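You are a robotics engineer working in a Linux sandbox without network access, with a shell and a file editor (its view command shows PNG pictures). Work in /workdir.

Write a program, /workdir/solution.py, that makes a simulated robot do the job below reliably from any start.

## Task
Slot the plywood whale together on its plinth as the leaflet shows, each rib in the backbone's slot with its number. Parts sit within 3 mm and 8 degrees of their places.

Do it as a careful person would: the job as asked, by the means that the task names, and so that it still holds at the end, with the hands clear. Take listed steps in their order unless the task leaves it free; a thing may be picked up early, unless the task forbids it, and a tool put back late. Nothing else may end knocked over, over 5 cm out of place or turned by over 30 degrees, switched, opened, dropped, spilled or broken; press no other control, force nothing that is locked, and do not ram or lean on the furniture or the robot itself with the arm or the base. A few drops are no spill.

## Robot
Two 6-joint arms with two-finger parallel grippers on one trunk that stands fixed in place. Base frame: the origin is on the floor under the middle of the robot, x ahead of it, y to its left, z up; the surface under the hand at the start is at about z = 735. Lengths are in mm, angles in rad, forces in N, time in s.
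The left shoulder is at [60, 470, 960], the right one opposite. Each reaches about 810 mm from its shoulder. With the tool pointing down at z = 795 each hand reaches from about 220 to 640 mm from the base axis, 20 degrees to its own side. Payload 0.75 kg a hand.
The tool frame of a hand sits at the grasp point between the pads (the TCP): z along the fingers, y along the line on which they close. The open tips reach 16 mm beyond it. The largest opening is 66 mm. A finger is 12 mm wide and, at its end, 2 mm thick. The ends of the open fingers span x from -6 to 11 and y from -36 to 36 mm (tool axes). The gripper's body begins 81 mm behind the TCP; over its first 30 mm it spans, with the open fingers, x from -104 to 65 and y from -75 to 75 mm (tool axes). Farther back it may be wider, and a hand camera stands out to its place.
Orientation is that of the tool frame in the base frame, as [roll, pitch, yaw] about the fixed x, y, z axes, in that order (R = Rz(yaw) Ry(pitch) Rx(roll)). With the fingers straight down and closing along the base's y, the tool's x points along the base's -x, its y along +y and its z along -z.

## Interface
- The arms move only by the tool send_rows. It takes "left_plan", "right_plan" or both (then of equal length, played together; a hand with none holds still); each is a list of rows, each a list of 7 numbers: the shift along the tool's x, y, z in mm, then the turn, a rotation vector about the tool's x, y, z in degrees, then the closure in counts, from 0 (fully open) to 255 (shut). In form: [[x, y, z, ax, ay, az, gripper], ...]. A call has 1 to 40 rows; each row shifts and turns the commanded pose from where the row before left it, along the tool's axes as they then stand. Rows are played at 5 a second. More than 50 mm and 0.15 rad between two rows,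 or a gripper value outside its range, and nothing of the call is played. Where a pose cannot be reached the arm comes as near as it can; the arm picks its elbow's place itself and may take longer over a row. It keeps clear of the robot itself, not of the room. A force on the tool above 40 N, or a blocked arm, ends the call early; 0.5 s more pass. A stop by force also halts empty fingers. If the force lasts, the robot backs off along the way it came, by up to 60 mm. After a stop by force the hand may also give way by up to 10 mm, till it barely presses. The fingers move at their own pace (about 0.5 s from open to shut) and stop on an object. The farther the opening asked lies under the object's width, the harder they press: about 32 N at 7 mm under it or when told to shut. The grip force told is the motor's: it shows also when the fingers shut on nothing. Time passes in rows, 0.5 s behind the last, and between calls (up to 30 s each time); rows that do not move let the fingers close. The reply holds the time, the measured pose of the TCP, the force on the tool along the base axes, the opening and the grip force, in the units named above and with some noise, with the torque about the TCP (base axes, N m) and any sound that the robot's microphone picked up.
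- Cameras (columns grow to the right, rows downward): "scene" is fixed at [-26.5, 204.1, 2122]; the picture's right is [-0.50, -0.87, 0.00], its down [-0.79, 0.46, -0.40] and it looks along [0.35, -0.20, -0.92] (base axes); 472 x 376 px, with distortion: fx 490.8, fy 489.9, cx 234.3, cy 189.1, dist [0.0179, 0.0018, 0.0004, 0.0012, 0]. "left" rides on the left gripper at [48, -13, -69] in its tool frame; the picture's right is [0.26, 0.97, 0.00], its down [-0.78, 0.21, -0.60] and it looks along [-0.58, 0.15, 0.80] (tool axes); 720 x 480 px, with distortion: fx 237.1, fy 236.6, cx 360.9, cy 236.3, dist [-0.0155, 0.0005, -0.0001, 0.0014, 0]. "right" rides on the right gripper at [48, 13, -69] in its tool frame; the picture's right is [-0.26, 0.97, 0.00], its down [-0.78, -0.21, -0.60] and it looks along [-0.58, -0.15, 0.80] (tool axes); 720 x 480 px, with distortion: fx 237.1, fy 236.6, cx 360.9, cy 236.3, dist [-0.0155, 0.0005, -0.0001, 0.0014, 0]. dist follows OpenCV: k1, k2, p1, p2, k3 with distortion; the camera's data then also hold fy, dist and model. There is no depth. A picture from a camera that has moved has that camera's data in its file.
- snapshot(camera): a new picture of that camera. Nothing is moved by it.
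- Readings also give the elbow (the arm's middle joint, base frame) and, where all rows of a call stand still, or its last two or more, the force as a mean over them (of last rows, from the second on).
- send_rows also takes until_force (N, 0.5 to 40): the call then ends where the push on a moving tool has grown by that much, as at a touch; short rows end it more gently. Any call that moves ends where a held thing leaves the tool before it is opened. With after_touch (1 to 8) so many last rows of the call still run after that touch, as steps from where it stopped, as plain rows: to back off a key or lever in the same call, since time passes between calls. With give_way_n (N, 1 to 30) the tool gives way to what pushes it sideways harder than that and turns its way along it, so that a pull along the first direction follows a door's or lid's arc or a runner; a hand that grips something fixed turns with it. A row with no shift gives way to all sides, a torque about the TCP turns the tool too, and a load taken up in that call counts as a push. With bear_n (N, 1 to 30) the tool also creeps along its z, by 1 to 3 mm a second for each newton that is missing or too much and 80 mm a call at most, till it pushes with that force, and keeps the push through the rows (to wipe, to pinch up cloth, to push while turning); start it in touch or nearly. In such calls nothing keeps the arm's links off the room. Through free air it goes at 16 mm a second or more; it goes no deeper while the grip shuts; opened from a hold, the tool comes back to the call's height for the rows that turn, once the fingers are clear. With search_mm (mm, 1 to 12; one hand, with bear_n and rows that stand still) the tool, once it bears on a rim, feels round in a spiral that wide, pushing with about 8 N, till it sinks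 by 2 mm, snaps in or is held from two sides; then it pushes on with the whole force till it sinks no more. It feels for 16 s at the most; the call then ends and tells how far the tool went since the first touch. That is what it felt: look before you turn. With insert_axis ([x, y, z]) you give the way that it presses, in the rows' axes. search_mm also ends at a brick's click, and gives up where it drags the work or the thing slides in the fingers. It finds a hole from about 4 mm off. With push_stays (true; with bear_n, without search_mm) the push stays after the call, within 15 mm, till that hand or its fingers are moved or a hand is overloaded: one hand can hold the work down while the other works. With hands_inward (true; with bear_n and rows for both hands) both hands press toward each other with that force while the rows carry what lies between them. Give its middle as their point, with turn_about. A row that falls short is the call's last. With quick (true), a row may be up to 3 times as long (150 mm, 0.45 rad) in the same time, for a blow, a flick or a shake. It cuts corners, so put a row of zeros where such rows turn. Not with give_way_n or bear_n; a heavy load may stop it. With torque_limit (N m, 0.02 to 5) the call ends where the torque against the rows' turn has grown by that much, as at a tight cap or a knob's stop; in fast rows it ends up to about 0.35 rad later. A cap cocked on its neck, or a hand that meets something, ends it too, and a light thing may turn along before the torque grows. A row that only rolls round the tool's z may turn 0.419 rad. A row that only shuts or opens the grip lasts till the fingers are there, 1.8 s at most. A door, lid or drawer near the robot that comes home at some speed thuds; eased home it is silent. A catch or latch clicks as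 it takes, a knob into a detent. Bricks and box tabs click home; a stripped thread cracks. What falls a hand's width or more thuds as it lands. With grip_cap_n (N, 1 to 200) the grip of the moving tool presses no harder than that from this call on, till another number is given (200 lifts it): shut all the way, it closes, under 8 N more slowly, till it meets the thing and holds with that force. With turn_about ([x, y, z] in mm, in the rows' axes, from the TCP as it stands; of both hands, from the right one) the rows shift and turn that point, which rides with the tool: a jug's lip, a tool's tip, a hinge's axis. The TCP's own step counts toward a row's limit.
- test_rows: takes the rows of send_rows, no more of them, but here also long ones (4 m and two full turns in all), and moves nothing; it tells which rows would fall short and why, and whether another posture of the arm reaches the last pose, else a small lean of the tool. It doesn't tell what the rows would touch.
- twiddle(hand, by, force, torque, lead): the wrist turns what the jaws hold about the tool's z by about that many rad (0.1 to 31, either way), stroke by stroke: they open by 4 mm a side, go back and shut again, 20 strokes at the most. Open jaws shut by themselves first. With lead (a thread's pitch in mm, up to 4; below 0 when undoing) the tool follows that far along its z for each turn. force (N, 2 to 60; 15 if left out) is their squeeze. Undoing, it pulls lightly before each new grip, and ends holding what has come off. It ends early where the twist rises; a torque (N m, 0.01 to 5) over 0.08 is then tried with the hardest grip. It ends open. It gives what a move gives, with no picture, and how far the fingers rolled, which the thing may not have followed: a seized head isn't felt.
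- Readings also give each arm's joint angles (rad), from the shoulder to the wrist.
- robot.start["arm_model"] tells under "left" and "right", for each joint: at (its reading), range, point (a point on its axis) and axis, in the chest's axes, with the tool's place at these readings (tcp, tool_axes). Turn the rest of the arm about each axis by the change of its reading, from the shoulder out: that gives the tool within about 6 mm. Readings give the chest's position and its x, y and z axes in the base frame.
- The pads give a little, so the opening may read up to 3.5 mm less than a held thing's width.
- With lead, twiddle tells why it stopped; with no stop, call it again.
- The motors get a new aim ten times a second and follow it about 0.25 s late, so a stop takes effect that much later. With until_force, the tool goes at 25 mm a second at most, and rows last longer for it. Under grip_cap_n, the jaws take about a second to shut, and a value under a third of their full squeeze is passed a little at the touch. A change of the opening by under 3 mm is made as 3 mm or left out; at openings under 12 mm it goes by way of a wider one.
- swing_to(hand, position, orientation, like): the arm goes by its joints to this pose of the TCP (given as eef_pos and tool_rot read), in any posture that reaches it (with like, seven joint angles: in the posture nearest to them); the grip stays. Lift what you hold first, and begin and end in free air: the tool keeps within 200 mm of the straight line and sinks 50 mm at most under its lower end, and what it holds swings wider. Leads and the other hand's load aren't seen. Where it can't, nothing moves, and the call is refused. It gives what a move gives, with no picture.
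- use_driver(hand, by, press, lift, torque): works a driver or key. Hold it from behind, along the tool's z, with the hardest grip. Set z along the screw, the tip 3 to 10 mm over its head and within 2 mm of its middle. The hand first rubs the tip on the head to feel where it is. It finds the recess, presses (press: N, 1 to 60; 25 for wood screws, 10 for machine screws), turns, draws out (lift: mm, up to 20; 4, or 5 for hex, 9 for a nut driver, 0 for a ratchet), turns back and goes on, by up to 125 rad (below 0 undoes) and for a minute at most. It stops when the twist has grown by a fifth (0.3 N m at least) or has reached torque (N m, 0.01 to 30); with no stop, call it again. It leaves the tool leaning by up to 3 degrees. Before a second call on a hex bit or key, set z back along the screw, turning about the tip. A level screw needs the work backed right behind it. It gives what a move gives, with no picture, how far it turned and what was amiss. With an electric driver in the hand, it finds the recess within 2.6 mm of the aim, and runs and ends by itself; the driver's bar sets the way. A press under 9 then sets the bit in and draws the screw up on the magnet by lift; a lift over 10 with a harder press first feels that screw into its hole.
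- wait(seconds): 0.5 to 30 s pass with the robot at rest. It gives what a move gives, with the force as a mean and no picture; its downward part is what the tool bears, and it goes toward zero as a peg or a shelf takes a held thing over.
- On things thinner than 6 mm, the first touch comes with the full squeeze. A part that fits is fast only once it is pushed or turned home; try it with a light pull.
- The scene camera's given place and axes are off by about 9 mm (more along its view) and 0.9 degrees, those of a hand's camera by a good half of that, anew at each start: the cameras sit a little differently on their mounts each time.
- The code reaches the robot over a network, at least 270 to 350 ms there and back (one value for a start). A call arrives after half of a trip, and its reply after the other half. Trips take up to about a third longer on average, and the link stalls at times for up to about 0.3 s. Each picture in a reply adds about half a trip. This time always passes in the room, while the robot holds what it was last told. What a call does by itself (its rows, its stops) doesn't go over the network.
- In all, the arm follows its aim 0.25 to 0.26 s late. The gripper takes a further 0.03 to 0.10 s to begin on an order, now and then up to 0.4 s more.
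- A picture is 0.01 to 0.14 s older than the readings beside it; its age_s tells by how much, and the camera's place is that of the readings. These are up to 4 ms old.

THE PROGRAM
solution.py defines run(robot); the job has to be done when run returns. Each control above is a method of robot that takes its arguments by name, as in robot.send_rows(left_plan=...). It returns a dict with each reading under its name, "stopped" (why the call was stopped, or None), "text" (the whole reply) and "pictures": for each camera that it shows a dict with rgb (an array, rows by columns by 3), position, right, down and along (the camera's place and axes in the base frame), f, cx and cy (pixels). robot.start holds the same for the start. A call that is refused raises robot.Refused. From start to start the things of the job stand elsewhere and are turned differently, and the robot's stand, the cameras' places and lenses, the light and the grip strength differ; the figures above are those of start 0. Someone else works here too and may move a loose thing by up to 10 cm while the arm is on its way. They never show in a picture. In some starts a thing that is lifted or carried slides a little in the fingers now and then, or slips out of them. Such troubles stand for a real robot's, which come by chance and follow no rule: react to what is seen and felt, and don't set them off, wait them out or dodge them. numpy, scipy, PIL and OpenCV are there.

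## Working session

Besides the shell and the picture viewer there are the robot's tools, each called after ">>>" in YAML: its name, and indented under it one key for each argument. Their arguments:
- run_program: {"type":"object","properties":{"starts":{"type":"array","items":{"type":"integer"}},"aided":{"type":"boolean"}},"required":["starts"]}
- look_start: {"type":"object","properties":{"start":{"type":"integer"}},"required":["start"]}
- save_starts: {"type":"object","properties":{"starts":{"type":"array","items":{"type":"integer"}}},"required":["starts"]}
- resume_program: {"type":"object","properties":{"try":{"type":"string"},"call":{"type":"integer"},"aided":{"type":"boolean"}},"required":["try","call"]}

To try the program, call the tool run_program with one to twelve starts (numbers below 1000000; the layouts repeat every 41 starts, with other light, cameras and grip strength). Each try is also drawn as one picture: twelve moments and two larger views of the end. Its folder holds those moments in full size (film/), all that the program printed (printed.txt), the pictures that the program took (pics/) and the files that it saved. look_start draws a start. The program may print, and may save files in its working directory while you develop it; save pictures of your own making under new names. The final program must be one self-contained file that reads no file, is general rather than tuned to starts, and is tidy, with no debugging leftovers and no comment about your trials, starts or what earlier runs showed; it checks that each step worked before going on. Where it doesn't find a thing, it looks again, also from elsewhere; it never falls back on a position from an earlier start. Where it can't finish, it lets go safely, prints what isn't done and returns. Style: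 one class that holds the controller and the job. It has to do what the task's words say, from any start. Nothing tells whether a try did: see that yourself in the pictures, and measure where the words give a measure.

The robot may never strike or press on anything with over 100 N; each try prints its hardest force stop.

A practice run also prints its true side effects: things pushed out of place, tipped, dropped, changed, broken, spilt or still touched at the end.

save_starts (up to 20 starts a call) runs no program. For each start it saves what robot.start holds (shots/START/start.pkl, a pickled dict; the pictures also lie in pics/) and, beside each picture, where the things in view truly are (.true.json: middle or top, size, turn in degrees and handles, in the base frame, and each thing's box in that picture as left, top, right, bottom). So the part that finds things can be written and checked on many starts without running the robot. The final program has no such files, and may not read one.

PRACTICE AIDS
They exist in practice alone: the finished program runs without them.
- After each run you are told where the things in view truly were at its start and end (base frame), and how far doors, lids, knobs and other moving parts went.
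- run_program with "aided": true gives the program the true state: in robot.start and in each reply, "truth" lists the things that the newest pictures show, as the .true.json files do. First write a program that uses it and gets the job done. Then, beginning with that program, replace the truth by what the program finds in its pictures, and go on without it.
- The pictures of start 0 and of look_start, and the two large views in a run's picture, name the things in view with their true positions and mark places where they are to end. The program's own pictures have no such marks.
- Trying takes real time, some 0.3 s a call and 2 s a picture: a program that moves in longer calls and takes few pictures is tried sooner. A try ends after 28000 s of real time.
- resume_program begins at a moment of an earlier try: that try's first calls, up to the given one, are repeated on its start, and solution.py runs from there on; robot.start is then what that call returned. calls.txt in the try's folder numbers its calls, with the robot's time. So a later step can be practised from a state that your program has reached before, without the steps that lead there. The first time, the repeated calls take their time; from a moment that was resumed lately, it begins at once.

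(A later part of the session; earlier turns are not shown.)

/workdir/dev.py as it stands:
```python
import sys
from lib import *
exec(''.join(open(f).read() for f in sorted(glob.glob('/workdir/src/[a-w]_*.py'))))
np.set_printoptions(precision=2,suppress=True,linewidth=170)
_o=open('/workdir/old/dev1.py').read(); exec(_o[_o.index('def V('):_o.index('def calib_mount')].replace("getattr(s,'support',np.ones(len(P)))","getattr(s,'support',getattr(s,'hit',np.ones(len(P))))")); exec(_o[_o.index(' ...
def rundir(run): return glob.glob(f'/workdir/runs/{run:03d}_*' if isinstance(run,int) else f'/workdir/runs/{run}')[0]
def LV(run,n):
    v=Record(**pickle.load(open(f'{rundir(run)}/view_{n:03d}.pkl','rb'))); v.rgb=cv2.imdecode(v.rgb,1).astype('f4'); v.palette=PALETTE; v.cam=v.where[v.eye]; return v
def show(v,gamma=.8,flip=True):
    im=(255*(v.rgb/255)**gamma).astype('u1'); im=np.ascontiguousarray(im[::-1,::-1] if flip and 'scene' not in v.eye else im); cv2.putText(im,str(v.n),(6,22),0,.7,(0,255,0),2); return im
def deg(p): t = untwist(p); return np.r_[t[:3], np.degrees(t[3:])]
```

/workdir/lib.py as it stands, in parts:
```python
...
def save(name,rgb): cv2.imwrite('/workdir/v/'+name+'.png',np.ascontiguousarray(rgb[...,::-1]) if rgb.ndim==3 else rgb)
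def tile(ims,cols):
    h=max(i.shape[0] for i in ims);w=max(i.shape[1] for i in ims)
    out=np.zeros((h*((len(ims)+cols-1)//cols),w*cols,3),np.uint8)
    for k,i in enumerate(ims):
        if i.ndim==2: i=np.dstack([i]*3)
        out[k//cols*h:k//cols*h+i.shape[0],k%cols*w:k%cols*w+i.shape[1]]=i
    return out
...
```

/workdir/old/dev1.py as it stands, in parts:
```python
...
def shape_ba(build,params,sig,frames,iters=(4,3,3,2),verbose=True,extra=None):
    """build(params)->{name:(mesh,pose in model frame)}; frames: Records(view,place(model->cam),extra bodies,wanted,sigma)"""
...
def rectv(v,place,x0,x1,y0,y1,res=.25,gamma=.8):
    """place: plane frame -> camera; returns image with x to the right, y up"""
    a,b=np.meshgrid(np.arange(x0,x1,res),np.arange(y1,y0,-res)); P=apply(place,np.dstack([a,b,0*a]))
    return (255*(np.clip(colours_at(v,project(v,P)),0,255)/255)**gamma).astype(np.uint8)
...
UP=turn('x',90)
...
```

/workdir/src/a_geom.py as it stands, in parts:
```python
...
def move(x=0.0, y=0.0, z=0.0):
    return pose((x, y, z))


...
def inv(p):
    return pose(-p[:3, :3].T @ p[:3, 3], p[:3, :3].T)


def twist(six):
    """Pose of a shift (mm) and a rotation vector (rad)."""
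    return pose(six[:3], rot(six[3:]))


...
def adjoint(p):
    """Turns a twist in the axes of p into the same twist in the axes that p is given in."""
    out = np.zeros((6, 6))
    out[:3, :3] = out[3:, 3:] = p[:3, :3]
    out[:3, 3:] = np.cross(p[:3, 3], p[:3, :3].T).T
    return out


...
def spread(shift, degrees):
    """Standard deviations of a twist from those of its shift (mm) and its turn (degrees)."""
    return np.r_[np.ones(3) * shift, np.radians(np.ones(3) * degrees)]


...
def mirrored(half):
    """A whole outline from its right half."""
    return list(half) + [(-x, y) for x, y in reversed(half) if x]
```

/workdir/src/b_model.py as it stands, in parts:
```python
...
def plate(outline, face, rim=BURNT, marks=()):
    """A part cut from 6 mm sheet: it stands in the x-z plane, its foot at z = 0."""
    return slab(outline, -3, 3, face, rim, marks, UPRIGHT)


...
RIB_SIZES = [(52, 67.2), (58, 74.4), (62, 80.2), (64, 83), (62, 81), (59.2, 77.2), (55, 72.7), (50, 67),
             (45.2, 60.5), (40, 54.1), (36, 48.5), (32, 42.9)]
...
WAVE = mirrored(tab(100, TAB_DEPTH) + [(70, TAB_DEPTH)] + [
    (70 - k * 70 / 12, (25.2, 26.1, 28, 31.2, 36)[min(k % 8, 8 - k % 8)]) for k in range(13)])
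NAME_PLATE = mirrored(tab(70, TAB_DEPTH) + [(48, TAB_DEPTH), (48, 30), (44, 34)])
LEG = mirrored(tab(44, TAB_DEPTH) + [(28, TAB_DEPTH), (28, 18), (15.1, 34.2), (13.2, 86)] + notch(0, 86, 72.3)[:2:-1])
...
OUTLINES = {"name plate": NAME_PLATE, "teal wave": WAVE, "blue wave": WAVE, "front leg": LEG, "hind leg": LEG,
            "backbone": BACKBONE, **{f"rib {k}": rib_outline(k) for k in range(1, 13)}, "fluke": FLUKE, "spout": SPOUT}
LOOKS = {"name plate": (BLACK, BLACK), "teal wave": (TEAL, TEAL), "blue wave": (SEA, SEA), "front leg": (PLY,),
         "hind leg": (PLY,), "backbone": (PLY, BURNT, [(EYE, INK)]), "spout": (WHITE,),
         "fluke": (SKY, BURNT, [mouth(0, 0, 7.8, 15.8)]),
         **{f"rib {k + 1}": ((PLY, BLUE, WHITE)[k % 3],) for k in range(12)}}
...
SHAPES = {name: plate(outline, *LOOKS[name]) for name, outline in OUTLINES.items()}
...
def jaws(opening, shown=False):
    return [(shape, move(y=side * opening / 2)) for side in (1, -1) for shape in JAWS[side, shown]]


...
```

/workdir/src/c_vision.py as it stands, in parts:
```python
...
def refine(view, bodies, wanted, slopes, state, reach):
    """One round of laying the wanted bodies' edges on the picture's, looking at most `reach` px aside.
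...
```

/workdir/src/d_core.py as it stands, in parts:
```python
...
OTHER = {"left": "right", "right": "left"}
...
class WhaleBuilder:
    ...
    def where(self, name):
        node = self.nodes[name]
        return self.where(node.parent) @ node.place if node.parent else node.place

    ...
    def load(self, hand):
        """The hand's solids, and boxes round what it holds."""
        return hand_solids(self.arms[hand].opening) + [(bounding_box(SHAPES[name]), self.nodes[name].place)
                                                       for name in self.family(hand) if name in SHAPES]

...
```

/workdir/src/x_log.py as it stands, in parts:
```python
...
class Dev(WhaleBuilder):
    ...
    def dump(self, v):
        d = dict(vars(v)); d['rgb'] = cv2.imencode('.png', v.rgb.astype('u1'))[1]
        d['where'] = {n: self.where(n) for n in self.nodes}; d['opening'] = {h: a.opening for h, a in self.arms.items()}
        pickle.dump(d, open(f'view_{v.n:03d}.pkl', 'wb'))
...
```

View /workdir/runs/010_start8/film.png

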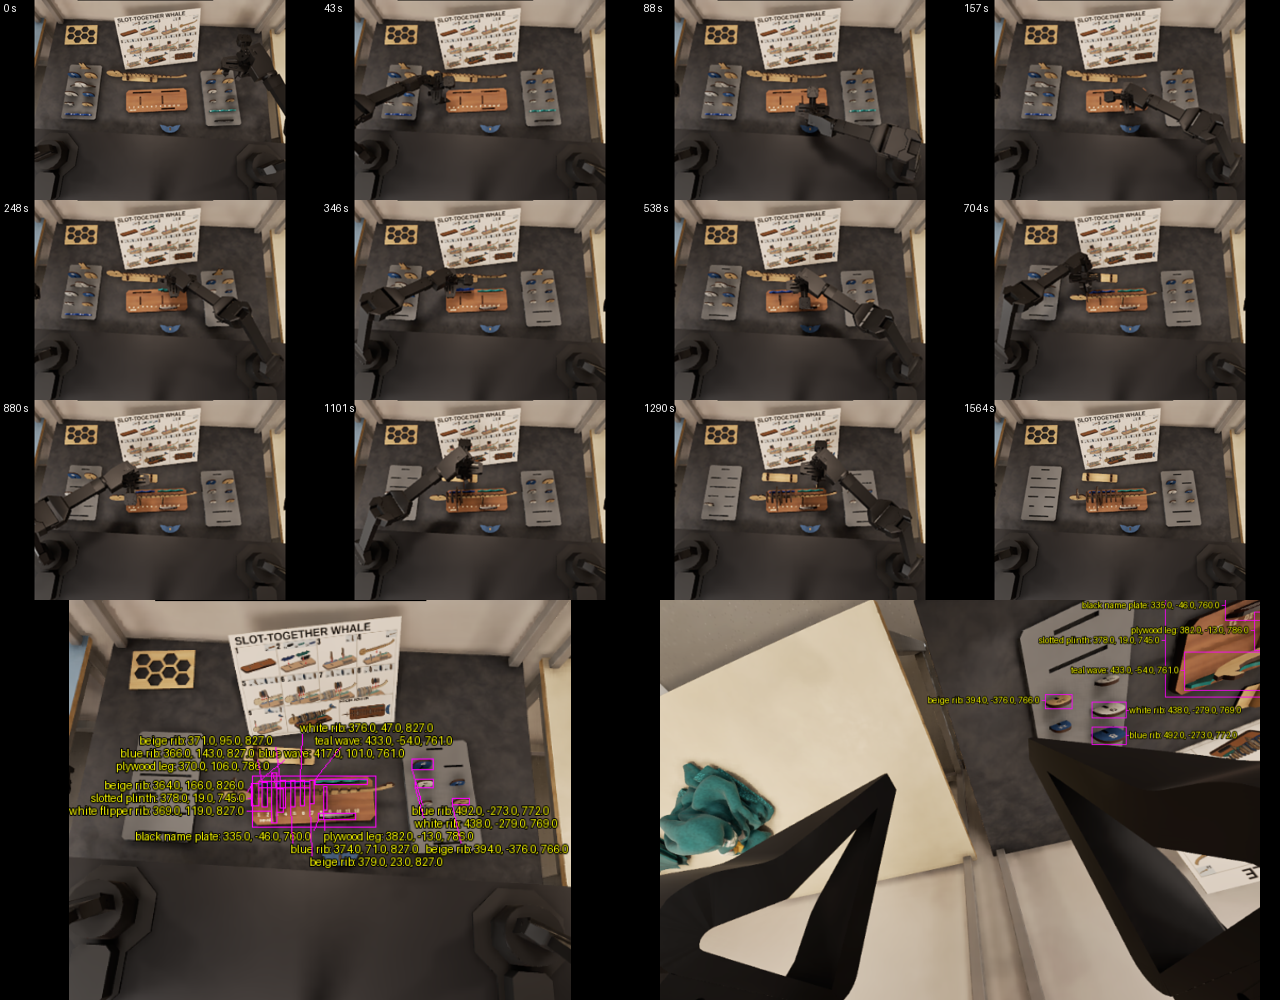

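```bash
cd /workdir && grep -E "found|PLAN|TROUBLE|miss|down|seated|placed|in hand" runs/010_start8/log.txt | cut -c1-150 | head -150
```

```text
found plinth 0.84 [382.77  10.24 735.     0.     0.   -85.  ]
found rest 0.83 [518.46  41.76 735.    -0.    -0.   -91.16]
found block 0.8 [224.86 -75.23 735.     0.     0.   -86.64]
found leaflet 0.51 [549.31 -24.64 735.     0.     0.   -81.67]
found left rack 0.7 [440.64 406.76 735.    -0.    -0.   -92.74]
found right rack 0.76 [ 406.89 -356.73  735.      0.      0.    -86.72]
PLAN name plate right 4.21 ('face', (0, 20), 0, 180) 0.0
   take miss [-1.84  0.51 -0.27] [-0.08  0.16  0.35]
   take miss [-2.25 -1.14 -0.74] [-0.    0.54 -0.08]
   take miss [-0.75  0.74  0.67] [0.05 0.12 0.72]
   lift miss [ 0.45 -0.76  0.82] [-0.25  0.03 -0.2 ]
   in hand [ 0.61 -0.01  0.25  0.26  0.18  0.27]
TROUBLE the left hand finds no free way
   hover miss [ 0.56  0.78 -1.32 -0.46 -0.07 -0.01]
   hover miss [-0.04 -1.9   0.92 -0.29 -0.16 -0.19]
   hover miss [-1.48 -0.67  0.25 -0.11  0.34  0.18]
   hover miss [ 1.95  2.86 -0.56 -0.2   0.05 -0.13]
   hover miss [ 0.99 -1.08 -0.08  0.19 -0.31  0.07]
   down 9.0 [ 0.28 -0.44  8.68  0.15 -0.02  0.05]
   down 4.0 [-0.18 -0.45  3.88  0.15 -0.12  0.06]
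   down -4 [-0.66  0.4   2.57  0.25  0.11  0.07]
   seated [-0.62  0.4   2.92  0.18 -0.09 -0.01]
   placed [-0.27  0.09  0.01 -0.86 -0.2  -0.03]
PLAN teal wave right 2.74 ('face', (0, 22), 0, 180) 180.0
   take miss [-0.38 -0.18 -0.17] [-0.    0.01 -0.05]
   lift miss [-1.93 -1.9  -6.26] [-0.54  0.83 -0.07]
   in hand [-0.47  0.01 -1.11 -0.61 -0.48  0.06]
   hover miss [ 0.26 -3.27  3.06 -0.49 -0.15  0.1 ]
   hover miss [-2.49 -1.94 -0.97 -0.08 -0.09 -0.49]
   hover miss [-0.49  2.26 -1.73  0.31  0.33 -0.03]
   hover miss [ 0.1  -0.46  0.35 -0.09  0.26  0.17]
   down 9.0 [ 1.95  0.08 12.04 -0.11 -0.27  0.04]
   down 4.0 [ 0.1  -0.07  5.24 -0.11 -0.22  0.07]
   down -4 [ 0.19 -0.4   1.85 -0.21 -0.4   0.09]
   seated [ 0.63 -0.49  1.66 -0.24 -0.04  0.03]
   placed [ 0.09  0.07  0.01 -0.38 -0.04  0.07]
PLAN blue wave left 4.94 ('face', (47, 22), 0, 180) 180.0
   take miss [-2.5   0.81 -0.15] [ 0.49  0.51 -0.17]
   take miss [ 1.46 -1.49 -0.02] [-0.16 -0.08 -0.28]
   take miss [-3.    0.81 -0.55] [ 0.11  0.75 -0.07]
   lift miss [1.93 2.35 0.  ] [ 0.36 -0.12  0.32]
   in hand [ 1.03 -0.   -0.87  0.27  0.07  0.01]
TROUBLE the right hand finds no free way
   hover miss [-0.13  1.23 -1.17  0.03 -0.22  0.13]
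   hover miss [ 0.06 -0.33  1.76  0.06  0.36 -0.09]
   down 9.0 [ 0.64  1.02  8.56  0.44 -0.04  0.26]
   down 4.0 [ 0.68  0.95  2.68  0.52 -0.13  0.35]
   down -4 [0.19 0.21 2.59 0.34 0.03 0.34]
   seated [ 0.55  0.31  2.55  0.45 -0.33  0.09]
   placed [-0.26 -0.12  0.08  0.47 -0.26 -0.11]
PLAN front leg left 0.56 ('face', (0, 51.6), 0, 180) 180.0
   take miss [-0.08 -0.91  0.91] [ 0.08  0.02 -0.2 ]
   take miss [-0.19 -0.78  0.07] [-0.16  0.15 -0.24]
   lift miss [-1.69  1.36  1.7 ] [-0.15  0.17  0.05]
   in hand [-1.02  0.04 -0.31 -0.04  0.39 -0.05]
   hover miss [ 0.56 -0.27  0.77 -0.12 -0.11 -0.05]
   down 9.0 [0.74 0.1  6.5  0.31 0.02 0.  ]
   down 4.0 [ 0.64  0.44  2.6   0.32  0.01 -0.03]
   down -4 [-1.35  2.72  1.35  0.83  0.43  0.05]
   seated [ 0.85  1.45  1.73 -0.11 -1.39 -0.18]
   placed [-0.01  0.03  0.03 -0.1  -0.43  0.06]
PLAN hind leg right 0.63 ('face', (0, 51.6), 0, 180) 0.0
   take miss [-2.8   0.33 -4.78] [-0.49  0.74 -0.22]
   take miss [0.02 2.88 1.11] [-0.06 -0.2   0.34]
   take miss [3.23 1.08 1.27] [ 0.2  -0.79  0.03]
   lift miss [ 1.28  0.33 -0.01] [-0.07 -0.19  0.02]
   in hand [ 0.98 -0.02  0.43 -0.88  0.25 -0.1 ]
   hover miss [-1.82 -2.19 -0.2  -0.26  0.23  0.19]
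   hover miss [ 2.01  1.19  1.11  0.59 -0.19 -0.26]
   hover miss [ 0.04  1.1   0.43 -0.21 -0.29  0.03]
   hover miss [ 0.16  1.14 -0.67 -0.01  0.14  0.25]
   hover miss [ 0.25 -1.73  0.2   0.24 -0.04 -0.31]
   down 9.0 [-1.23 -1.91  6.47 -0.08  0.41  0.01]
   down 4.0 [-1.2  -1.65  2.26 -0.24  0.41  0.03]
   down -4 [ 0.42  1.42  1.65  0.24 -0.03  0.15]
   seated [ 0.24  0.61  1.95 -0.53  0.1   0.04]
   placed [ 0.27  0.03  0.   -0.28 -0.1   0.04]
PLAN backbone left 1.03 ('face', (-64, 8), 0, 0) 0.0
   take miss [-0.61 -0.24 -1.69] [0.21 0.14 0.06]
   take miss [-0.47  0.52  0.42] [-0.05  0.25 -0.22]
   lift miss [-2.63  2.66 -4.48] [0.93 0.89 0.29]
   in hand [-0.45  0.02 -0.05  0.18 -0.41 -0.04]
   hover miss [-0.3   0.33 -1.27  0.05  0.24 -0.14]
   down 16.5 [-0.23  0.17 18.55  0.15  0.12 -0.19]
   down 7.75 [-0.9  -0.4   9.18  0.23 -0.02 -0.17]
   down -4 [ 0.78  0.23  1.05  0.39 -0.31 -0.25]
   seated [ 0.96  0.18  1.88  0.33 -0.71 -0.3 ]
   placed [ 0.2   0.18 -0.09 -0.26 -0.02 -0.12]
PLAN rib 1 left 4.04 ('face', (0, 26.880000000000003), -30, 180) 180.0
   take miss [-1.28  0.45  0.12] [-0.25  0.29 -0.39]
   take miss [-0.54 -0.62  0.58] [-0.17 -0.09 -0.33]
   lift miss [ 1.57  0.96 -1.22] [ 0.47 -0.16  0.52]
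   in hand [-0.63 -0.   -0.31 -0.07 -0.43  0.08]
   hover miss [-0.67  0.63 -1.34  0.15 -0.16  0.18]
   hover miss [ 0.28 -0.71 -0.47 -0.05 -0.16  0.01]
   hover miss [ 0.98 -0.29  1.21  0.19 -0.2   0.09]
   hover miss [-1.05 -0.02  0.64 -0.04  0.13 -0.26]
   hover miss [ 0.01 -0.55 -0.49  0.12 -0.09  0.3 ]
   down 42.510400000000004 [ 0.32  0.13 41.58 -0.21 -0.01 -0.13]
   down 20.755200000000002 [ 0.21  0.19 20.02 -0.1  -0.08 -0.5 ]
   down -4 [-1.75  0.61 -3.53 -0.08  0.13 -0.7 ]
   seated [-0.13  0.06 -3.07 -0.52 -0.35  0.34]
   placed [-0.24 -0.01 -0.03  0.47 -0.28  0.37]
PLAN rib 2 left 1.6 ('face', (0, 44.64), 0, 0) 180.0
   take miss [-1.09 -0.38 -0.7 ] [ 0.04  0.22 -0.28]
   take miss [ 0.46 -0.91 -0.9 ] [-0.06 -0.17 -0.16]
   take miss [-1.66 -1.41  0.74] [-0.2   0.14 -0.36]
   lift miss [2.17 2.98 0.15] [ 0.13 -0.12  0.69]
   in hand [ 1.58 -0.02  0.79  0.52  0.24 -0.05]
   hover miss [ 0.36  0.17 -0.84 -0.16 -0.29  0.01]
   down 45.80080000000001 [ 1.59 -0.14 44.83  0.27 -0.19  0.02]
   down 22.400400000000005 [-0.3   0.54 23.04  0.2  -0.03  0.16]
   down -4 [ 0.4  -0.21 -2.65  0.27  0.04  0.03]
   seated [-0.02  0.44 -2.68  0.12  0.35  0.3 ]
   placed [-0.08 -0.32 -0.05  0.03 -0.04  0.15]
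PLAN rib 3 left 1.5 ('face', (0, 48.12), 0, 180) 0.0
   take miss [0.66 0.38 0.45] [0.1  0.14 0.06]
   lift miss [-1.95  1.79 -8.59] [ 0.22  0.93 -0.01]
   in hand [-0.1   0.09 -0.14  0.62  0.32  0.03]
   hover miss [-1.6  -0.71 -1.73  0.07  0.21 -0.16]
   hover miss [-0.21 -1.36  0.89 -0.45 -0.39  0.05]
   hover miss [ 2.76  1.34 -0.81  0.23  0.04  0.14]
   hover miss [-0.17 -1.15  1.76 -0.2  -0.08  0.15]
   hover miss [-1.33 -0.31 -1.42  0.03 -0.05 -0.36]
   down 48.45140000000001 [-0.97 -1.17 48.77 -0.1   0.08 -0.3 ]
   down 23.725700000000003 [-1.28 -0.44 24.17 -0.1   0.09 -0.19]
   down -4 [-1.53  1.04 -2.23 -0.11  0.06 -0.1 ]
   seated [-0.15  0.2  -2.08  0.01 -0.56 -0.47]
   placed [ 0.11  0.26 -0.06  0.07  0.06 -0.29]
PLAN rib 4 left 1.53 ('face', (0, 49.8), 0, 0) 180.0
   take miss [-1.79 -0.19 -1.03] [-0.04  0.21 -0.04]
   take miss [ 0.78 -1.51  1.09] [-0.08 -0.19  0.09]
   take miss [-0.75 -1.13  0.47] [-0.14  0.3  -0.01]
   lift miss [0.95 0.06 1.4 ] [-0.04 -0.26 -0.06]
   in hand [ 0.79  0.06  0.2   0.02  0.98 -0.1 ]
   hover miss [-0.83 -0.29 -1.93 -0.49  0.1  -0.12]
   hover miss [ 0.58 -0.03  1.46  0.24  0.06  0.3 ]
   down 49.73100000000001 [ 1.5   0.69 48.95  0.07 -0.29 -0.24]
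   down 24.365500000000004 [ 0.37  1.25 23.61  0.28 -0.2  -0.48]
   down -4 [ 0.01  1.39 -2.42  0.45 -0.15 -0.27]
   seated [ 0.04  0.41 -2.06  0.47  0.07 -0.04]
   placed [-0.08 -0.08 -0.04 -0.21 -0.06  0.03]
PLAN rib 5 left 2.09 ('face', (0, 48.6), 0, 0) 180.0
   take miss [ 0.62 -0.28  1.23] [-0.11 -0.08 -0.19]
   take miss [ 0.18 -0.45  0.67] [0.13 0.03 0.  ]
   lift miss [-0.6   2.64 -0.16] [-0.01  0.12  0.1 ]
   in hand [ 0.71  0.03  0.65  0.02  0.59 -0.18]
   hover miss [-0.04  0.33 -1.22  0.29  0.1   0.04]
   down 48.81700000000001 [ 1.89 -0.   46.93 -0.25 -0.21  0.09]
   down 23.908500000000004 [ 0.72  5.09 35.22  1.07  0.61  0.03]
```

```bash
cd /workdir && grep -E "found|PLAN|TROUBLE|miss|down|seated|placed|in hand" runs/010_start8/log.txt | cut -c1-150 | tail -n +150; ls runs/010_start8 | head -5; ls runs/010_start8/view* | wc -l; cat > t.py <<'E'
from dev import *
ims=[]
for f in sorted(glob.glob('runs/010_start8/view_*.pkl')):
    v=LV(10,int(f[-7:-4]))
    if v.tag: print(v.n,v.tag); ims.append(show(v)[40:400,140:580])
save('a',tile(ims[:20],4))
E
python t.py
```

```text
   down 23.908500000000004 [ 0.72  5.09 35.22  1.07  0.61  0.03]
   down -4 [-0.6   1.49  1.47  0.32  0.21  0.05]
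   seated [-1.24  4.96  1.23  0.38 -0.07  0.92]
   placed [-0.14 -0.13 -0.02 -0.29 -0.14  0.13]
PLAN rib 6 left 2.53 ('face', (0, 46.32), -15, 180) 0.0
   take miss [-0.12 -0.72 -2.37] [ 0.17  0.08 -0.37]
   take miss [ 0.83  0.23 -0.13] [-0.04  0.05 -0.32]
   lift miss [-1.49 -0.31  0.26] [0.06 0.21 0.12]
   in hand [-0.27  0.09 -0.25  0.36  0.72  0.01]
   hover miss [ 0.03  0.78  0.13  0.19  0.3  -0.22]
   hover miss [-0.13 -0.32  0.42 -0.19 -0.23  0.15]
   down 47.0804 [-0.8   0.59 47.08  0.14 -0.06 -0.18]
   down 23.0402 [-0.54 -0.16 23.09  0.02 -0.13 -0.43]
   down -4 [-0.09  0.07 -1.85 -0.28 -0.38 -0.39]
   seated [-0.1  -0.32 -1.54 -0.3  -0.52 -0.38]
   placed [-0.04  0.05 -0.02  0.29  0.01 -0.19]
PLAN rib 7 right 2.81 ('face', (0, 43.62), 15, 0) 180.0
   take miss [-0.82  1.2   1.2 ] [-0.01 -0.18  0.2 ]
   take miss [-1.46  0.88 -1.11] [0.25 0.43 0.05]
   take miss [-0.16  0.62 -0.82] [ 0.15 -0.18 -0.17]
   lift miss [ 0.49  0.05 -3.95] [-0.03 -0.01  0.04]
   in hand [-0.43 -0.06 -1.56 -0.16  0.11 -0.04]
   hover miss [ 0.96 -2.12  2.96 -0.4   0.09  0.38]
   hover miss [ 0.74 -0.31 -2.08  0.2   0.04 -0.13]
   hover miss [-0.54 -0.2   0.75  0.15  0.11 -0.21]
   down 45.0239 [-0.8   1.81 41.62  0.16 -0.02  0.1 ]
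   down 22.01195 [-1.73  0.44 23.2  -0.14  0.06 -0.01]
   down -4 [-1.56 -0.   -1.03 -0.39  0.18  0.18]
   seated [-0.52 -0.2  -0.8  -0.42  0.61 -0.18]
   placed [-0.    0.07 -0.01 -0.12 -0.01  0.08]
PLAN rib 8 left inf ('face', (0, 40.199999999999996), 0, 0) 0.0
PLAN rib 9 left inf ('face', (0, 36.3), 0, 0) 0.0
PLAN rib 10 left inf ('face', (0, 32.46), 0, 0) 0.0
PLAN rib 11 left inf ('face', (0, 29.099999999999998), 0, 0) 0.0
PLAN rib 12 left inf ('face', (0, 25.74), 0, 0) 0.0
PLAN fluke right 1.98 ('edge', 0, 0) 0.0
   take miss [ 5.12 -1.12 32.17] [ 0.6  -0.48 -0.53]
   take miss [ 3.78 -2.3  35.71] [ 0.53 -0.1  -0.72]
   take miss [ 3.78 -1.97 36.24] [ 0.23 -0.11 -0.55]
   lift miss [ 2.89  5.21 36.32] [0.35 0.18 0.6 ]
   in hand [-1.95  0.12 35.2  -0.14  0.4   0.05]
   hover miss [ 13.41 -10.91   7.    -0.3   -0.98   0.08]
   hover miss [ 2.5   5.7  -0.37 -0.11 -0.08 -0.55]
   hover miss [-0.14 -0.04 -1.42 -0.06 -0.13 -0.21]
   down 9 [ 1.08 -8.39  2.03  0.31 -0.2   0.08]
   down 4.0 [ 3.13 -3.18  3.63  0.42 -0.12 -0.15]
   down -4 [ 3.94  2.61  3.98  0.17 -0.16  0.06]
   seated [ 3.91  2.54  4.01  0.24 -0.23  0.  ]
   placed [ 0.05 -0.02 -0.31  0.01  0.21 -0.  ]
PLAN spout left 0.8 ('face', (0, 38.52), 0, 180) 180.0
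   take miss [-0.33 -0.39  0.55] [-0.04  0.01 -0.43]
   lift miss [-3.68  1.18 -5.35] [0.03 1.2  0.13]
   in hand [-0.56 -0.04  0.63  0.27  0.35 -0.13]
   hover miss [-0.76  0.11  0.1   0.13 -0.25 -0.21]
   hover miss [ 0.97 -0.57 -1.31 -0.08 -0.27 -0.13]
   hover miss [-1.2  -0.41  2.93 -0.07  0.45 -0.18]
   hover miss [ 1.1  -1.49  0.03  0.02 -0.08  0.48]
   hover miss [-0.37  1.34 -0.58  0.01 -0.2  -0.3 ]
   down 23 [ 0.93 -0.08 22.59  0.21 -0.09 -0.  ]
   down 11.0 [ 0.51  0.36 10.57  0.24 -0.02 -0.13]
   down -4 [ 0.29 -0.64 -3.82  0.12  0.12  0.35]
   seated [-0.21 -0.16 -2.54 -0.77 -0.2   0.26]
   placed [ 0.09  0.01 -0.01 -0.12 -0.03 -0.08]
calls.txt
film
film.png
log.txt
pics
221
21 name plate
49 blue wave
61 front leg
62 front leg
98 rib 1
99 rib 1
115 rib 2
116 rib 2
126 rib 3
127 rib 3
143 rib 4
144 rib 4
156 rib 5
157 rib 5
168 rib 6
169 rib 6
182 rib 7
183 rib 7
197 fluke
198 fluke
210 spout
211 spout
```

View /workdir/v/a.png

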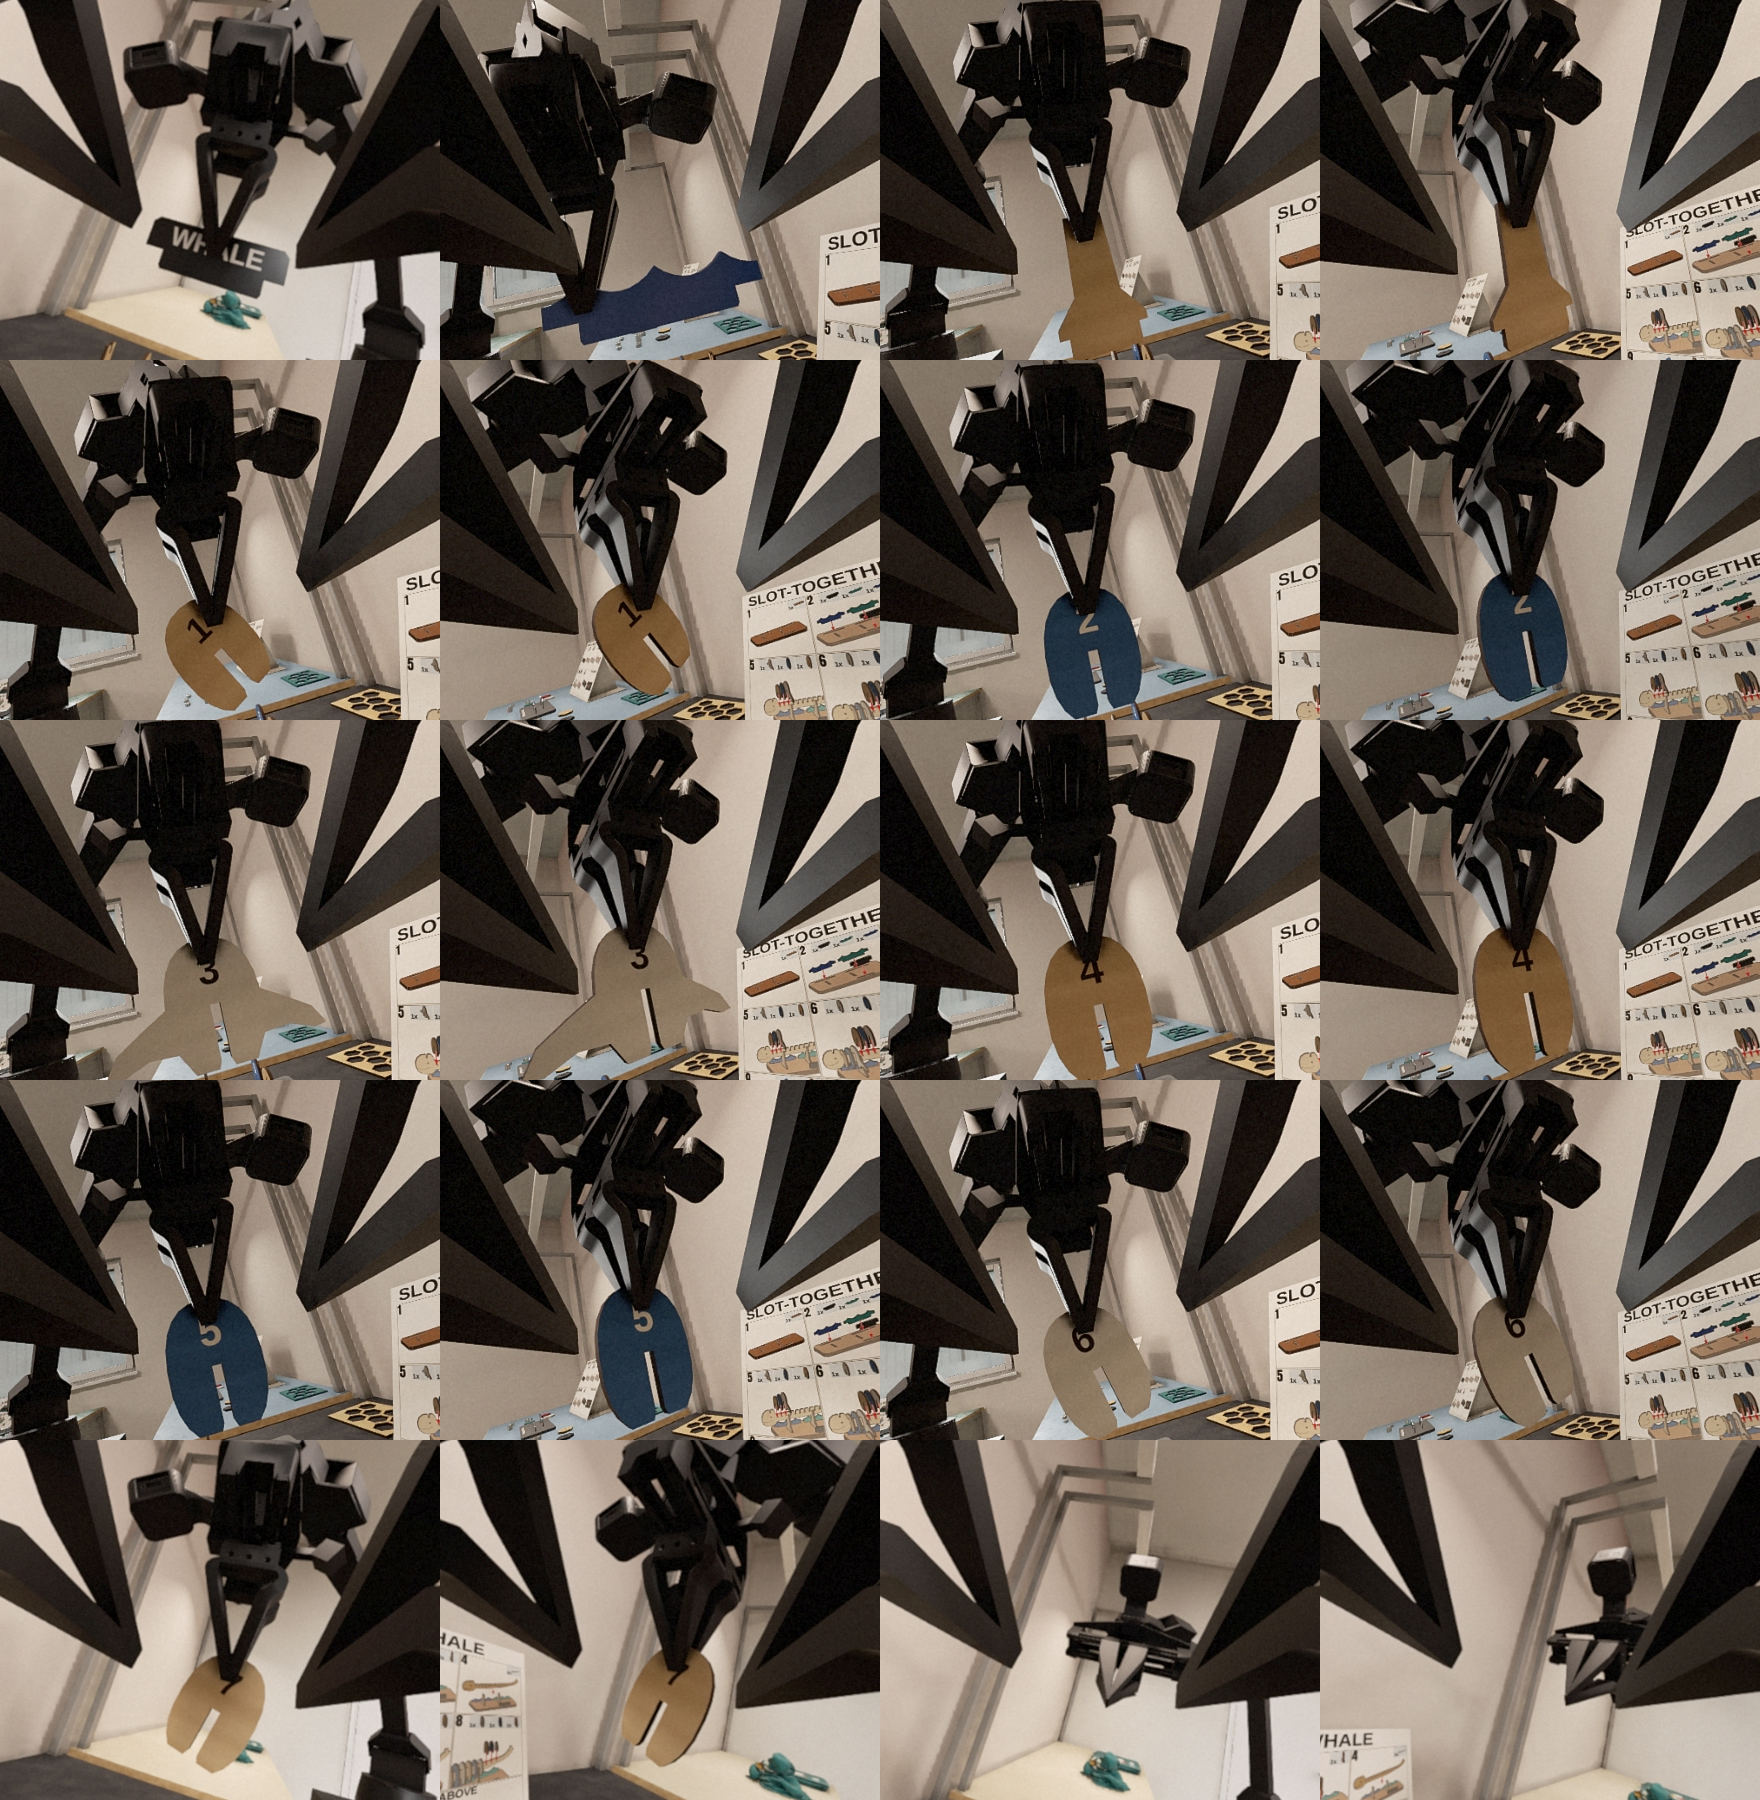

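```bash
cd /workdir && cat >> dev.py <<'E'
def fitpart(v,name,place,shape=None,sig=spread(6,3),extra=(),reaches=(30,12,6,3,3)):
    """6-dof fit of one mesh; place: model->camera"""
    shape=shape or SHAPES[name]; c=move(*shape.points.mean(0)); gain=adjoint(c)*sig; state=np.zeros(6)
    for r in reaches:
        s=refine(v,[(shape,place)]+list(extra),[0],{0:gain},state,r); place=place@twist(gain@(s.state-state)); state=s.state
    return place,s
E
cat > t.py <<'E'
from dev import *
ims=[]; FR={}
for n in (21,49,61,62,98,99,115,116,126,127,143,144,156,157,168,169,182,183,210,211):
    v=LV(10,n); name=v.tag; holder=OTHER[v.eye.split()[0]]; E=inv(v.cam)
    pl=E@v.where[name]; rel=inv(v.where[name])@v.where[holder]
    ex=lambda pl:[(sh,pl@rel@p) for sh,p in jaws(v.opening[holder])]+[(sh,E@v.where[OTHER[holder]]@p) for sh,p in jaws(66)]
    p0=pl
    pl,s=fitpart(v,name,pl,extra=ex(pl)); pl,s=fitpart(v,name,pl,extra=ex(pl),reaches=(6,3,3)); print(n,name,s.hit.sum(),len(s.hit),deg(inv(p0)@pl))
    FR[n]=(name,pl,ex(pl))
    side=3*np.sign(inv(pl)[1,3]); W=75 if name in('blue wave','rib 3','name plate') else 40; res=.25*W/55 if W>50 else .2
    im=rectv(v,pl@move(y=side)@UP,-W,W,-8,90 if W<50 or name=='rib 3' else 45,res); o=np.array(OUTLINES[name])
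    im=np.ascontiguousarray(im); cv2.polylines(im,[np.round(np.c_[(o[:,0]+W)/res,((90 if W<50 or name=='rib 3' else 45)-o[:,1])/res]*16).astype(np.int32)],True,(0,255,0),1,cv2.LINE_AA,4)
    ims.append(im)
pickle.dump(FR,open('held.pkl','wb'))
save('a',tile([ims[k] for k in (0,1,2,4,6,8,10,12,14,16,18,19)],4))
E
python t.py
```

```text
21 name plate 69 87 [-4.87  1.78  2.62  0.28  2.56  1.39]
49 blue wave 98 120 [ 6.55 -2.82  1.07 -2.61 -2.09  0.85]
61 front leg 82 97 [ 2.89  0.99  1.82  2.91 -0.95  2.94]
62 front leg 121 138 [ 5.03  3.88  2.21  0.53 -1.13  0.99]
98 rib 1 73 94 [ 2.97  1.72  2.33  3.08 -0.45 -0.51]
99 rib 1 87 102 [ 3.13  0.55  3.15  2.64 -2.12 -0.34]
115 rib 2 86 111 [-3.35 -4.62  1.32 -4.86  1.27 -0.88]
116 rib 2 85 127 [-3.4  -0.59  0.22  1.08  0.42  0.41]
126 rib 3 107 161 [ 3.05  3.25  0.09  1.78 -0.66  0.28]
127 rib 3 124 171 [ 3.06 -1.36  1.04 -1.54 -0.06  0.79]
143 rib 4 74 107 [-2.84 -4.89 -1.42 -1.38 -0.11  1.45]
144 rib 4 103 142 [-3.58 -1.85 -2.17  1.33 -0.52  0.34]
156 rib 5 87 114 [-3.4  -4.48  1.04 -4.23  0.58 -0.62]
157 rib 5 100 147 [-4.45 -3.34  0.64 -1.39  0.94  0.55]
168 rib 6 67 111 [ 2.63  2.99 -2.95  1.06 -0.87 -0.69]
169 rib 6 106 131 [ 5.23  4.54  0.98  2.97 -2.97  1.47]
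182 rib 7 75 93 [-1.87  2.87 -0.15  2.77 -0.13 -0.08]
183 rib 7 101 120 [-1.41 -0.53 -0.08  2.05  0.17  1.49]
210 spout 0 0 [0. 0. 0. 0. 0. 0.]
211 spout 0 0 [0. 0. 0. 0. 0. 0.]
```

View /workdir/v/a.png

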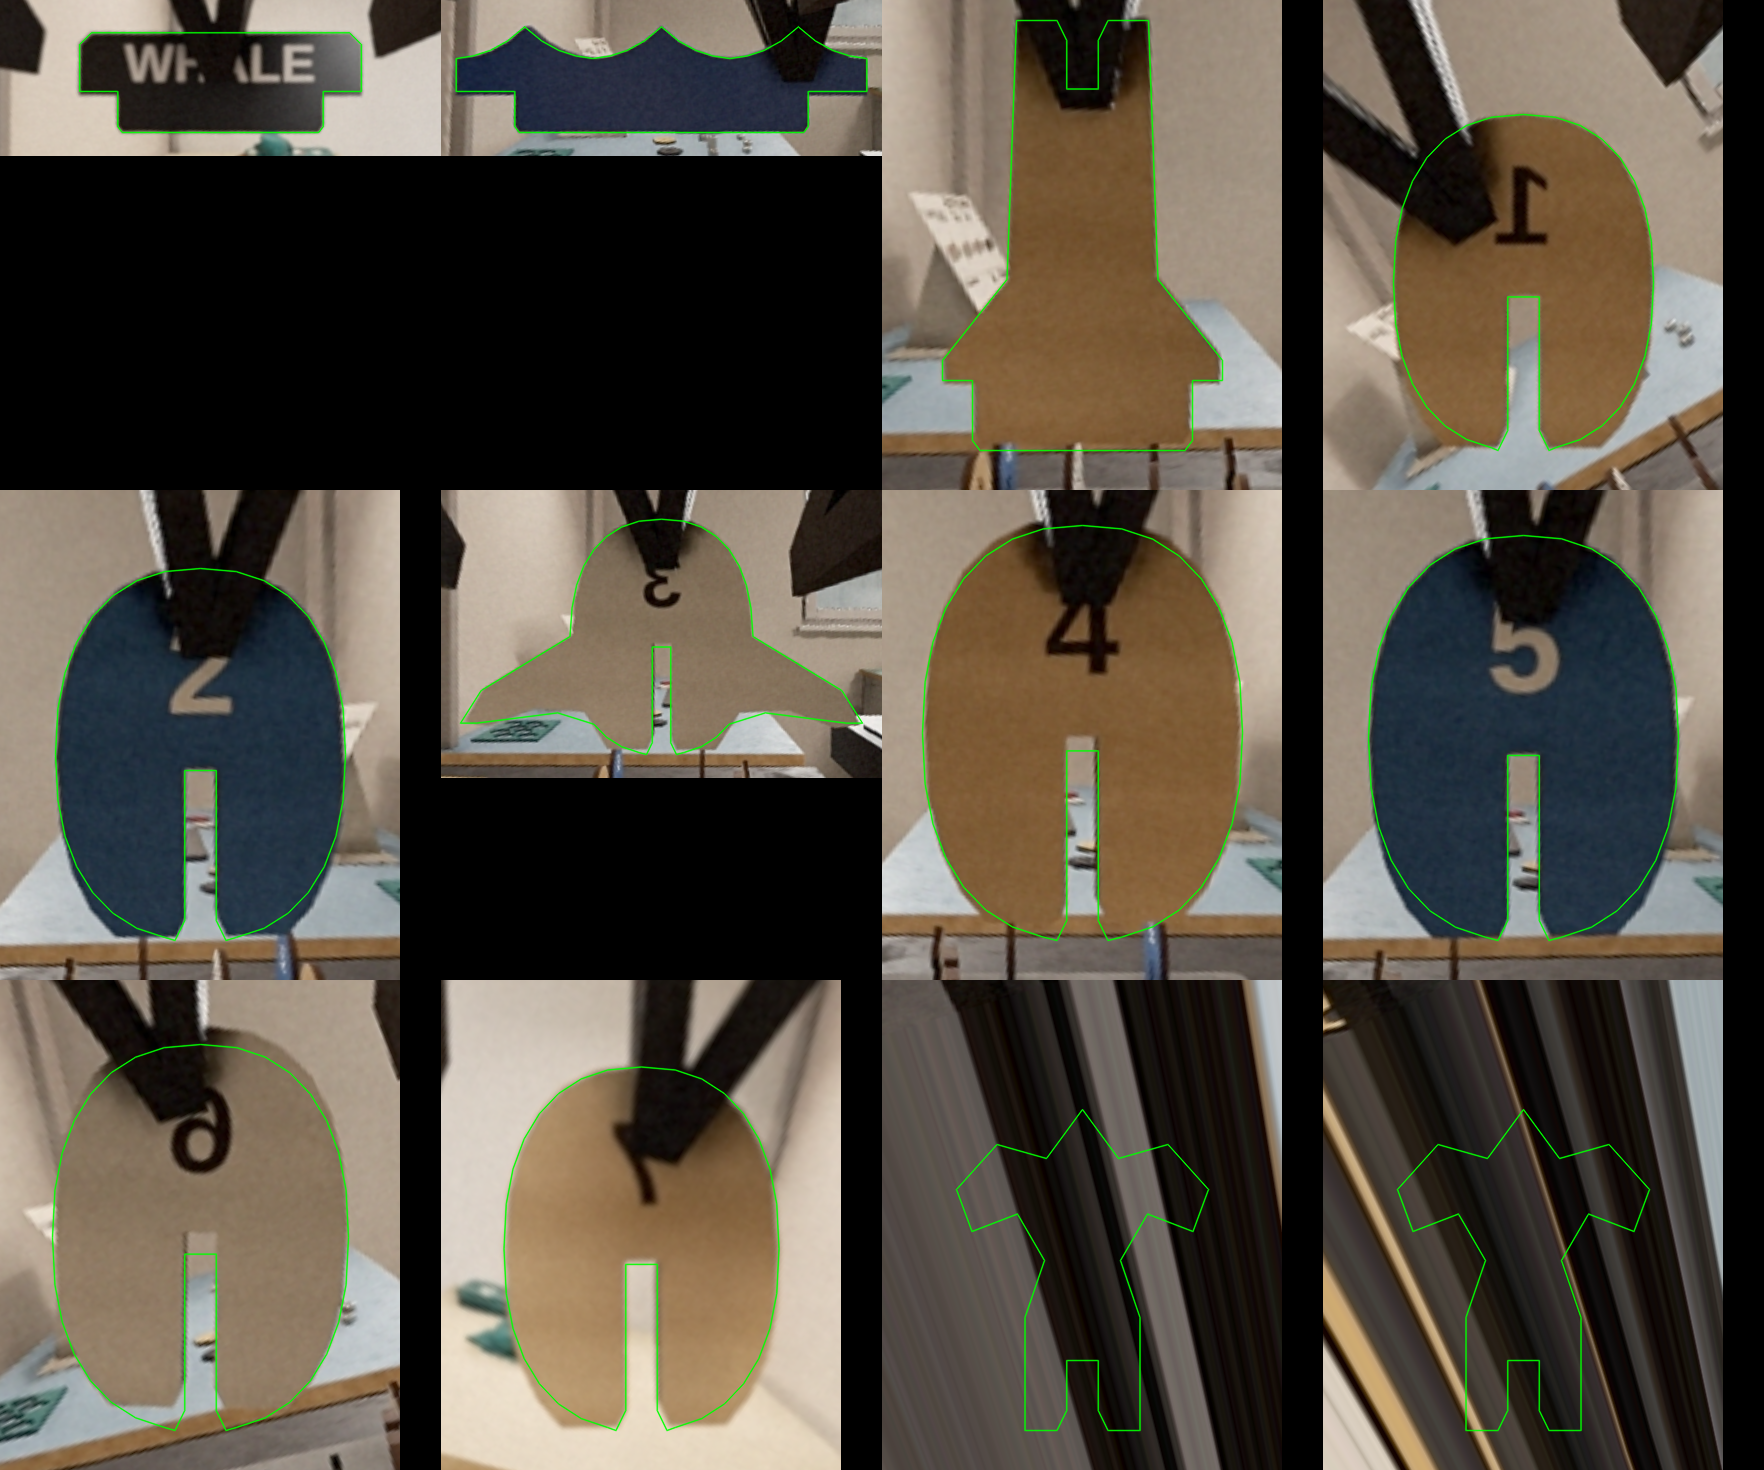

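```bash
cd /workdir && cat > t.py <<'E'
from dev import *
FR=pickle.load(open('held.pkl','rb'))
def ribo(w,h,p,k):
    zc=p['c']*h; e=p['e']; a=np.linspace(0,np.pi/2,8)
    up=np.c_[w/2*np.round(np.cos(a),9)**e, zc+(h-zc)*np.sin(a)**e]
    a0=np.arccos(p['r']**(1/e)); bl=zc/np.sin(a0)**e; a=np.linspace(a0,0,5)[:-1]
    lo=np.c_[w/2*np.cos(a)**e, zc-bl*np.sin(a)**e]
    side=lo.tolist()+up.tolist()
    if k==3: side[1:5]=[(p['f0x'],p['f0z']),(p['f1x'],p['f1z']),(p['f2x'],p['f2z']),(61.5,21.8),(31.2,40.2)]
    sw=p['sw']; 
    return mirrored([(sw,p[f's{k}']),(sw,p['cz']),(p['cx'],0)]+side)
par=dict(c=.46,e=.858,r=.6,sw=3.2,cz=4,cx=5.1,f0x=25,f0z=13,f1x=36,f1z=14,f2x=68,f2z=10.7); sig={'*':1.5,'c':.05,'e':.1,'r':.1}
for k in range(1,8):
    w,h=RIB_SIZES[k-1]; par[f'w{k}']=w; par[f'h{k}']=h; par[f's{k}']=.457*h; sig[f'w{k}']=.15
def build(p): return {f'rib {k}':(plate(ribo(p[f'w{k}'],p[f'h{k}'],p,k),*LOOKS[f'rib {k}']),np.eye(4)) for k in range(1,8)}
B=build(par); frames=[]
for n,(name,pl,ex) in FR.items():
    if 'rib' not in name: continue
    v=LV(10,n); pl=inv(v.cam)@v.where[name]
    for _ in range(2): pl,s=fitpart(v,name,pl,B[name][0],extra=ex)
    print(n,name,s.hit.mean().round(2))
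    frames.append(Record(view=v,place=pl,extra=dict(enumerate(ex)),only=[name]))
p=shape_ba(build,par,sig,frames,iters=(5,4,3,3,2))
B=build(p); ims=[]
for f in frames[::2]:
    v,pl,name=f.view,f.place,f.only[0]; k=int(name[4:])
    side=3*np.sign(inv(pl)[1,3]); W=75 if k==3 else 40; res=.3 if W>50 else .2
    im=np.ascontiguousarray(rectv(v,pl@move(y=side)@UP,-W,W,-8,90,res)); o=np.array(ribo(p[f'w{k}'],p[f'h{k}'],p,k))
    cv2.polylines(im,[np.round(np.c_[(o[:,0]+W)/res,(90-o[:,1])/res]*16).astype(np.int32)],True,(0,255,0),1,cv2.LINE_AA,4); ims.append(im)
ims.append(show(LV(10,210))[:,110:610])
save('a',tile(ims,4))
for name,ns,f in (('name plate',(21,),lambda p:mirrored([(35-p['cx'],p['d']),(35,p['d']+p['cz']),(35,14)]+NAME_PLATE[3:6])),('blue wave',(49,),lambda p:mirrored([(50-p['cx'],p['d']),(50,p['d']+p['cz']),(50,14)]+WAVE[3:17])),('front leg',(61,62),lambda p:mirrored([(22-p['cx'],p['d']),(22,p['d']+p['cz']),(22,14)]+LEG[3:10]))):
    fr=[Record(view=LV(10,n),place=FR[n][1],extra=dict(enumerate(FR[n][2]))) for n in ns]
    shape_ba(lambda p:{name:(plate(f(p),*LOOKS[name]),np.eye(4))},dict(cx=1.5,cz=2,d=0),{'*':1.5},fr)
E
python t.py
```

```text
98 rib 1 0.94
99 rib 1 0.98
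115 rib 2 0.95
116 rib 2 0.87
126 rib 3 0.79
127 rib 3 0.73
143 rib 4 0.87
144 rib 4 0.81
156 rib 5 0.97
157 rib 5 0.88
168 rib 6 0.91
169 rib 6 0.95
182 rib 7 1.0
183 rib 7 0.98
n 2356 inl 0.907 med 0.137
c=0.47 e=0.84 r=0.60 sw=3.16 cz=4.02(±0.3) cx=5.23(±0.2) f0x=26.36(±0.4) f0z=13.58(±0.4) f1x=36.19(±1.1) f1z=14.26(±0.3) f2x=69.17(±0.6) f2z=7.51(±0.3) w1=52.00 h1=66.95(±0.4) s1=30.84(±0.5) w2=58.01 h2=74.37(±0.5) s2=34.23(±0.4) w3=61.97 h3=80.73(±0.4) s3=37.46(±0.4) w4=63.96 h4=85.46(±0.5) s4=40.24(±0.5) w5=62.00 h5=80.93(±0.5) s5=37.32(±0.4) w6=59.20 h6=77.35(±0.5) s6=35.58(±0.5) w7=55.01 h7=72.86(±0.5) s7=33.63(±0.4)
n 117 inl 0.889 med 0.072
cx=1.61(±1.2) cz=2.09(±1.3) d=0.50(±0.3)
n 170 inl 0.859 med 0.171
cx=1.65(±1.0) cz=2.22(±1.1) d=0.46(±0.2)
n 316 inl 0.839 med 0.174
cx=1.13(±1.0) cz=1.98(±0.9) d=-0.75(±0.3)
```

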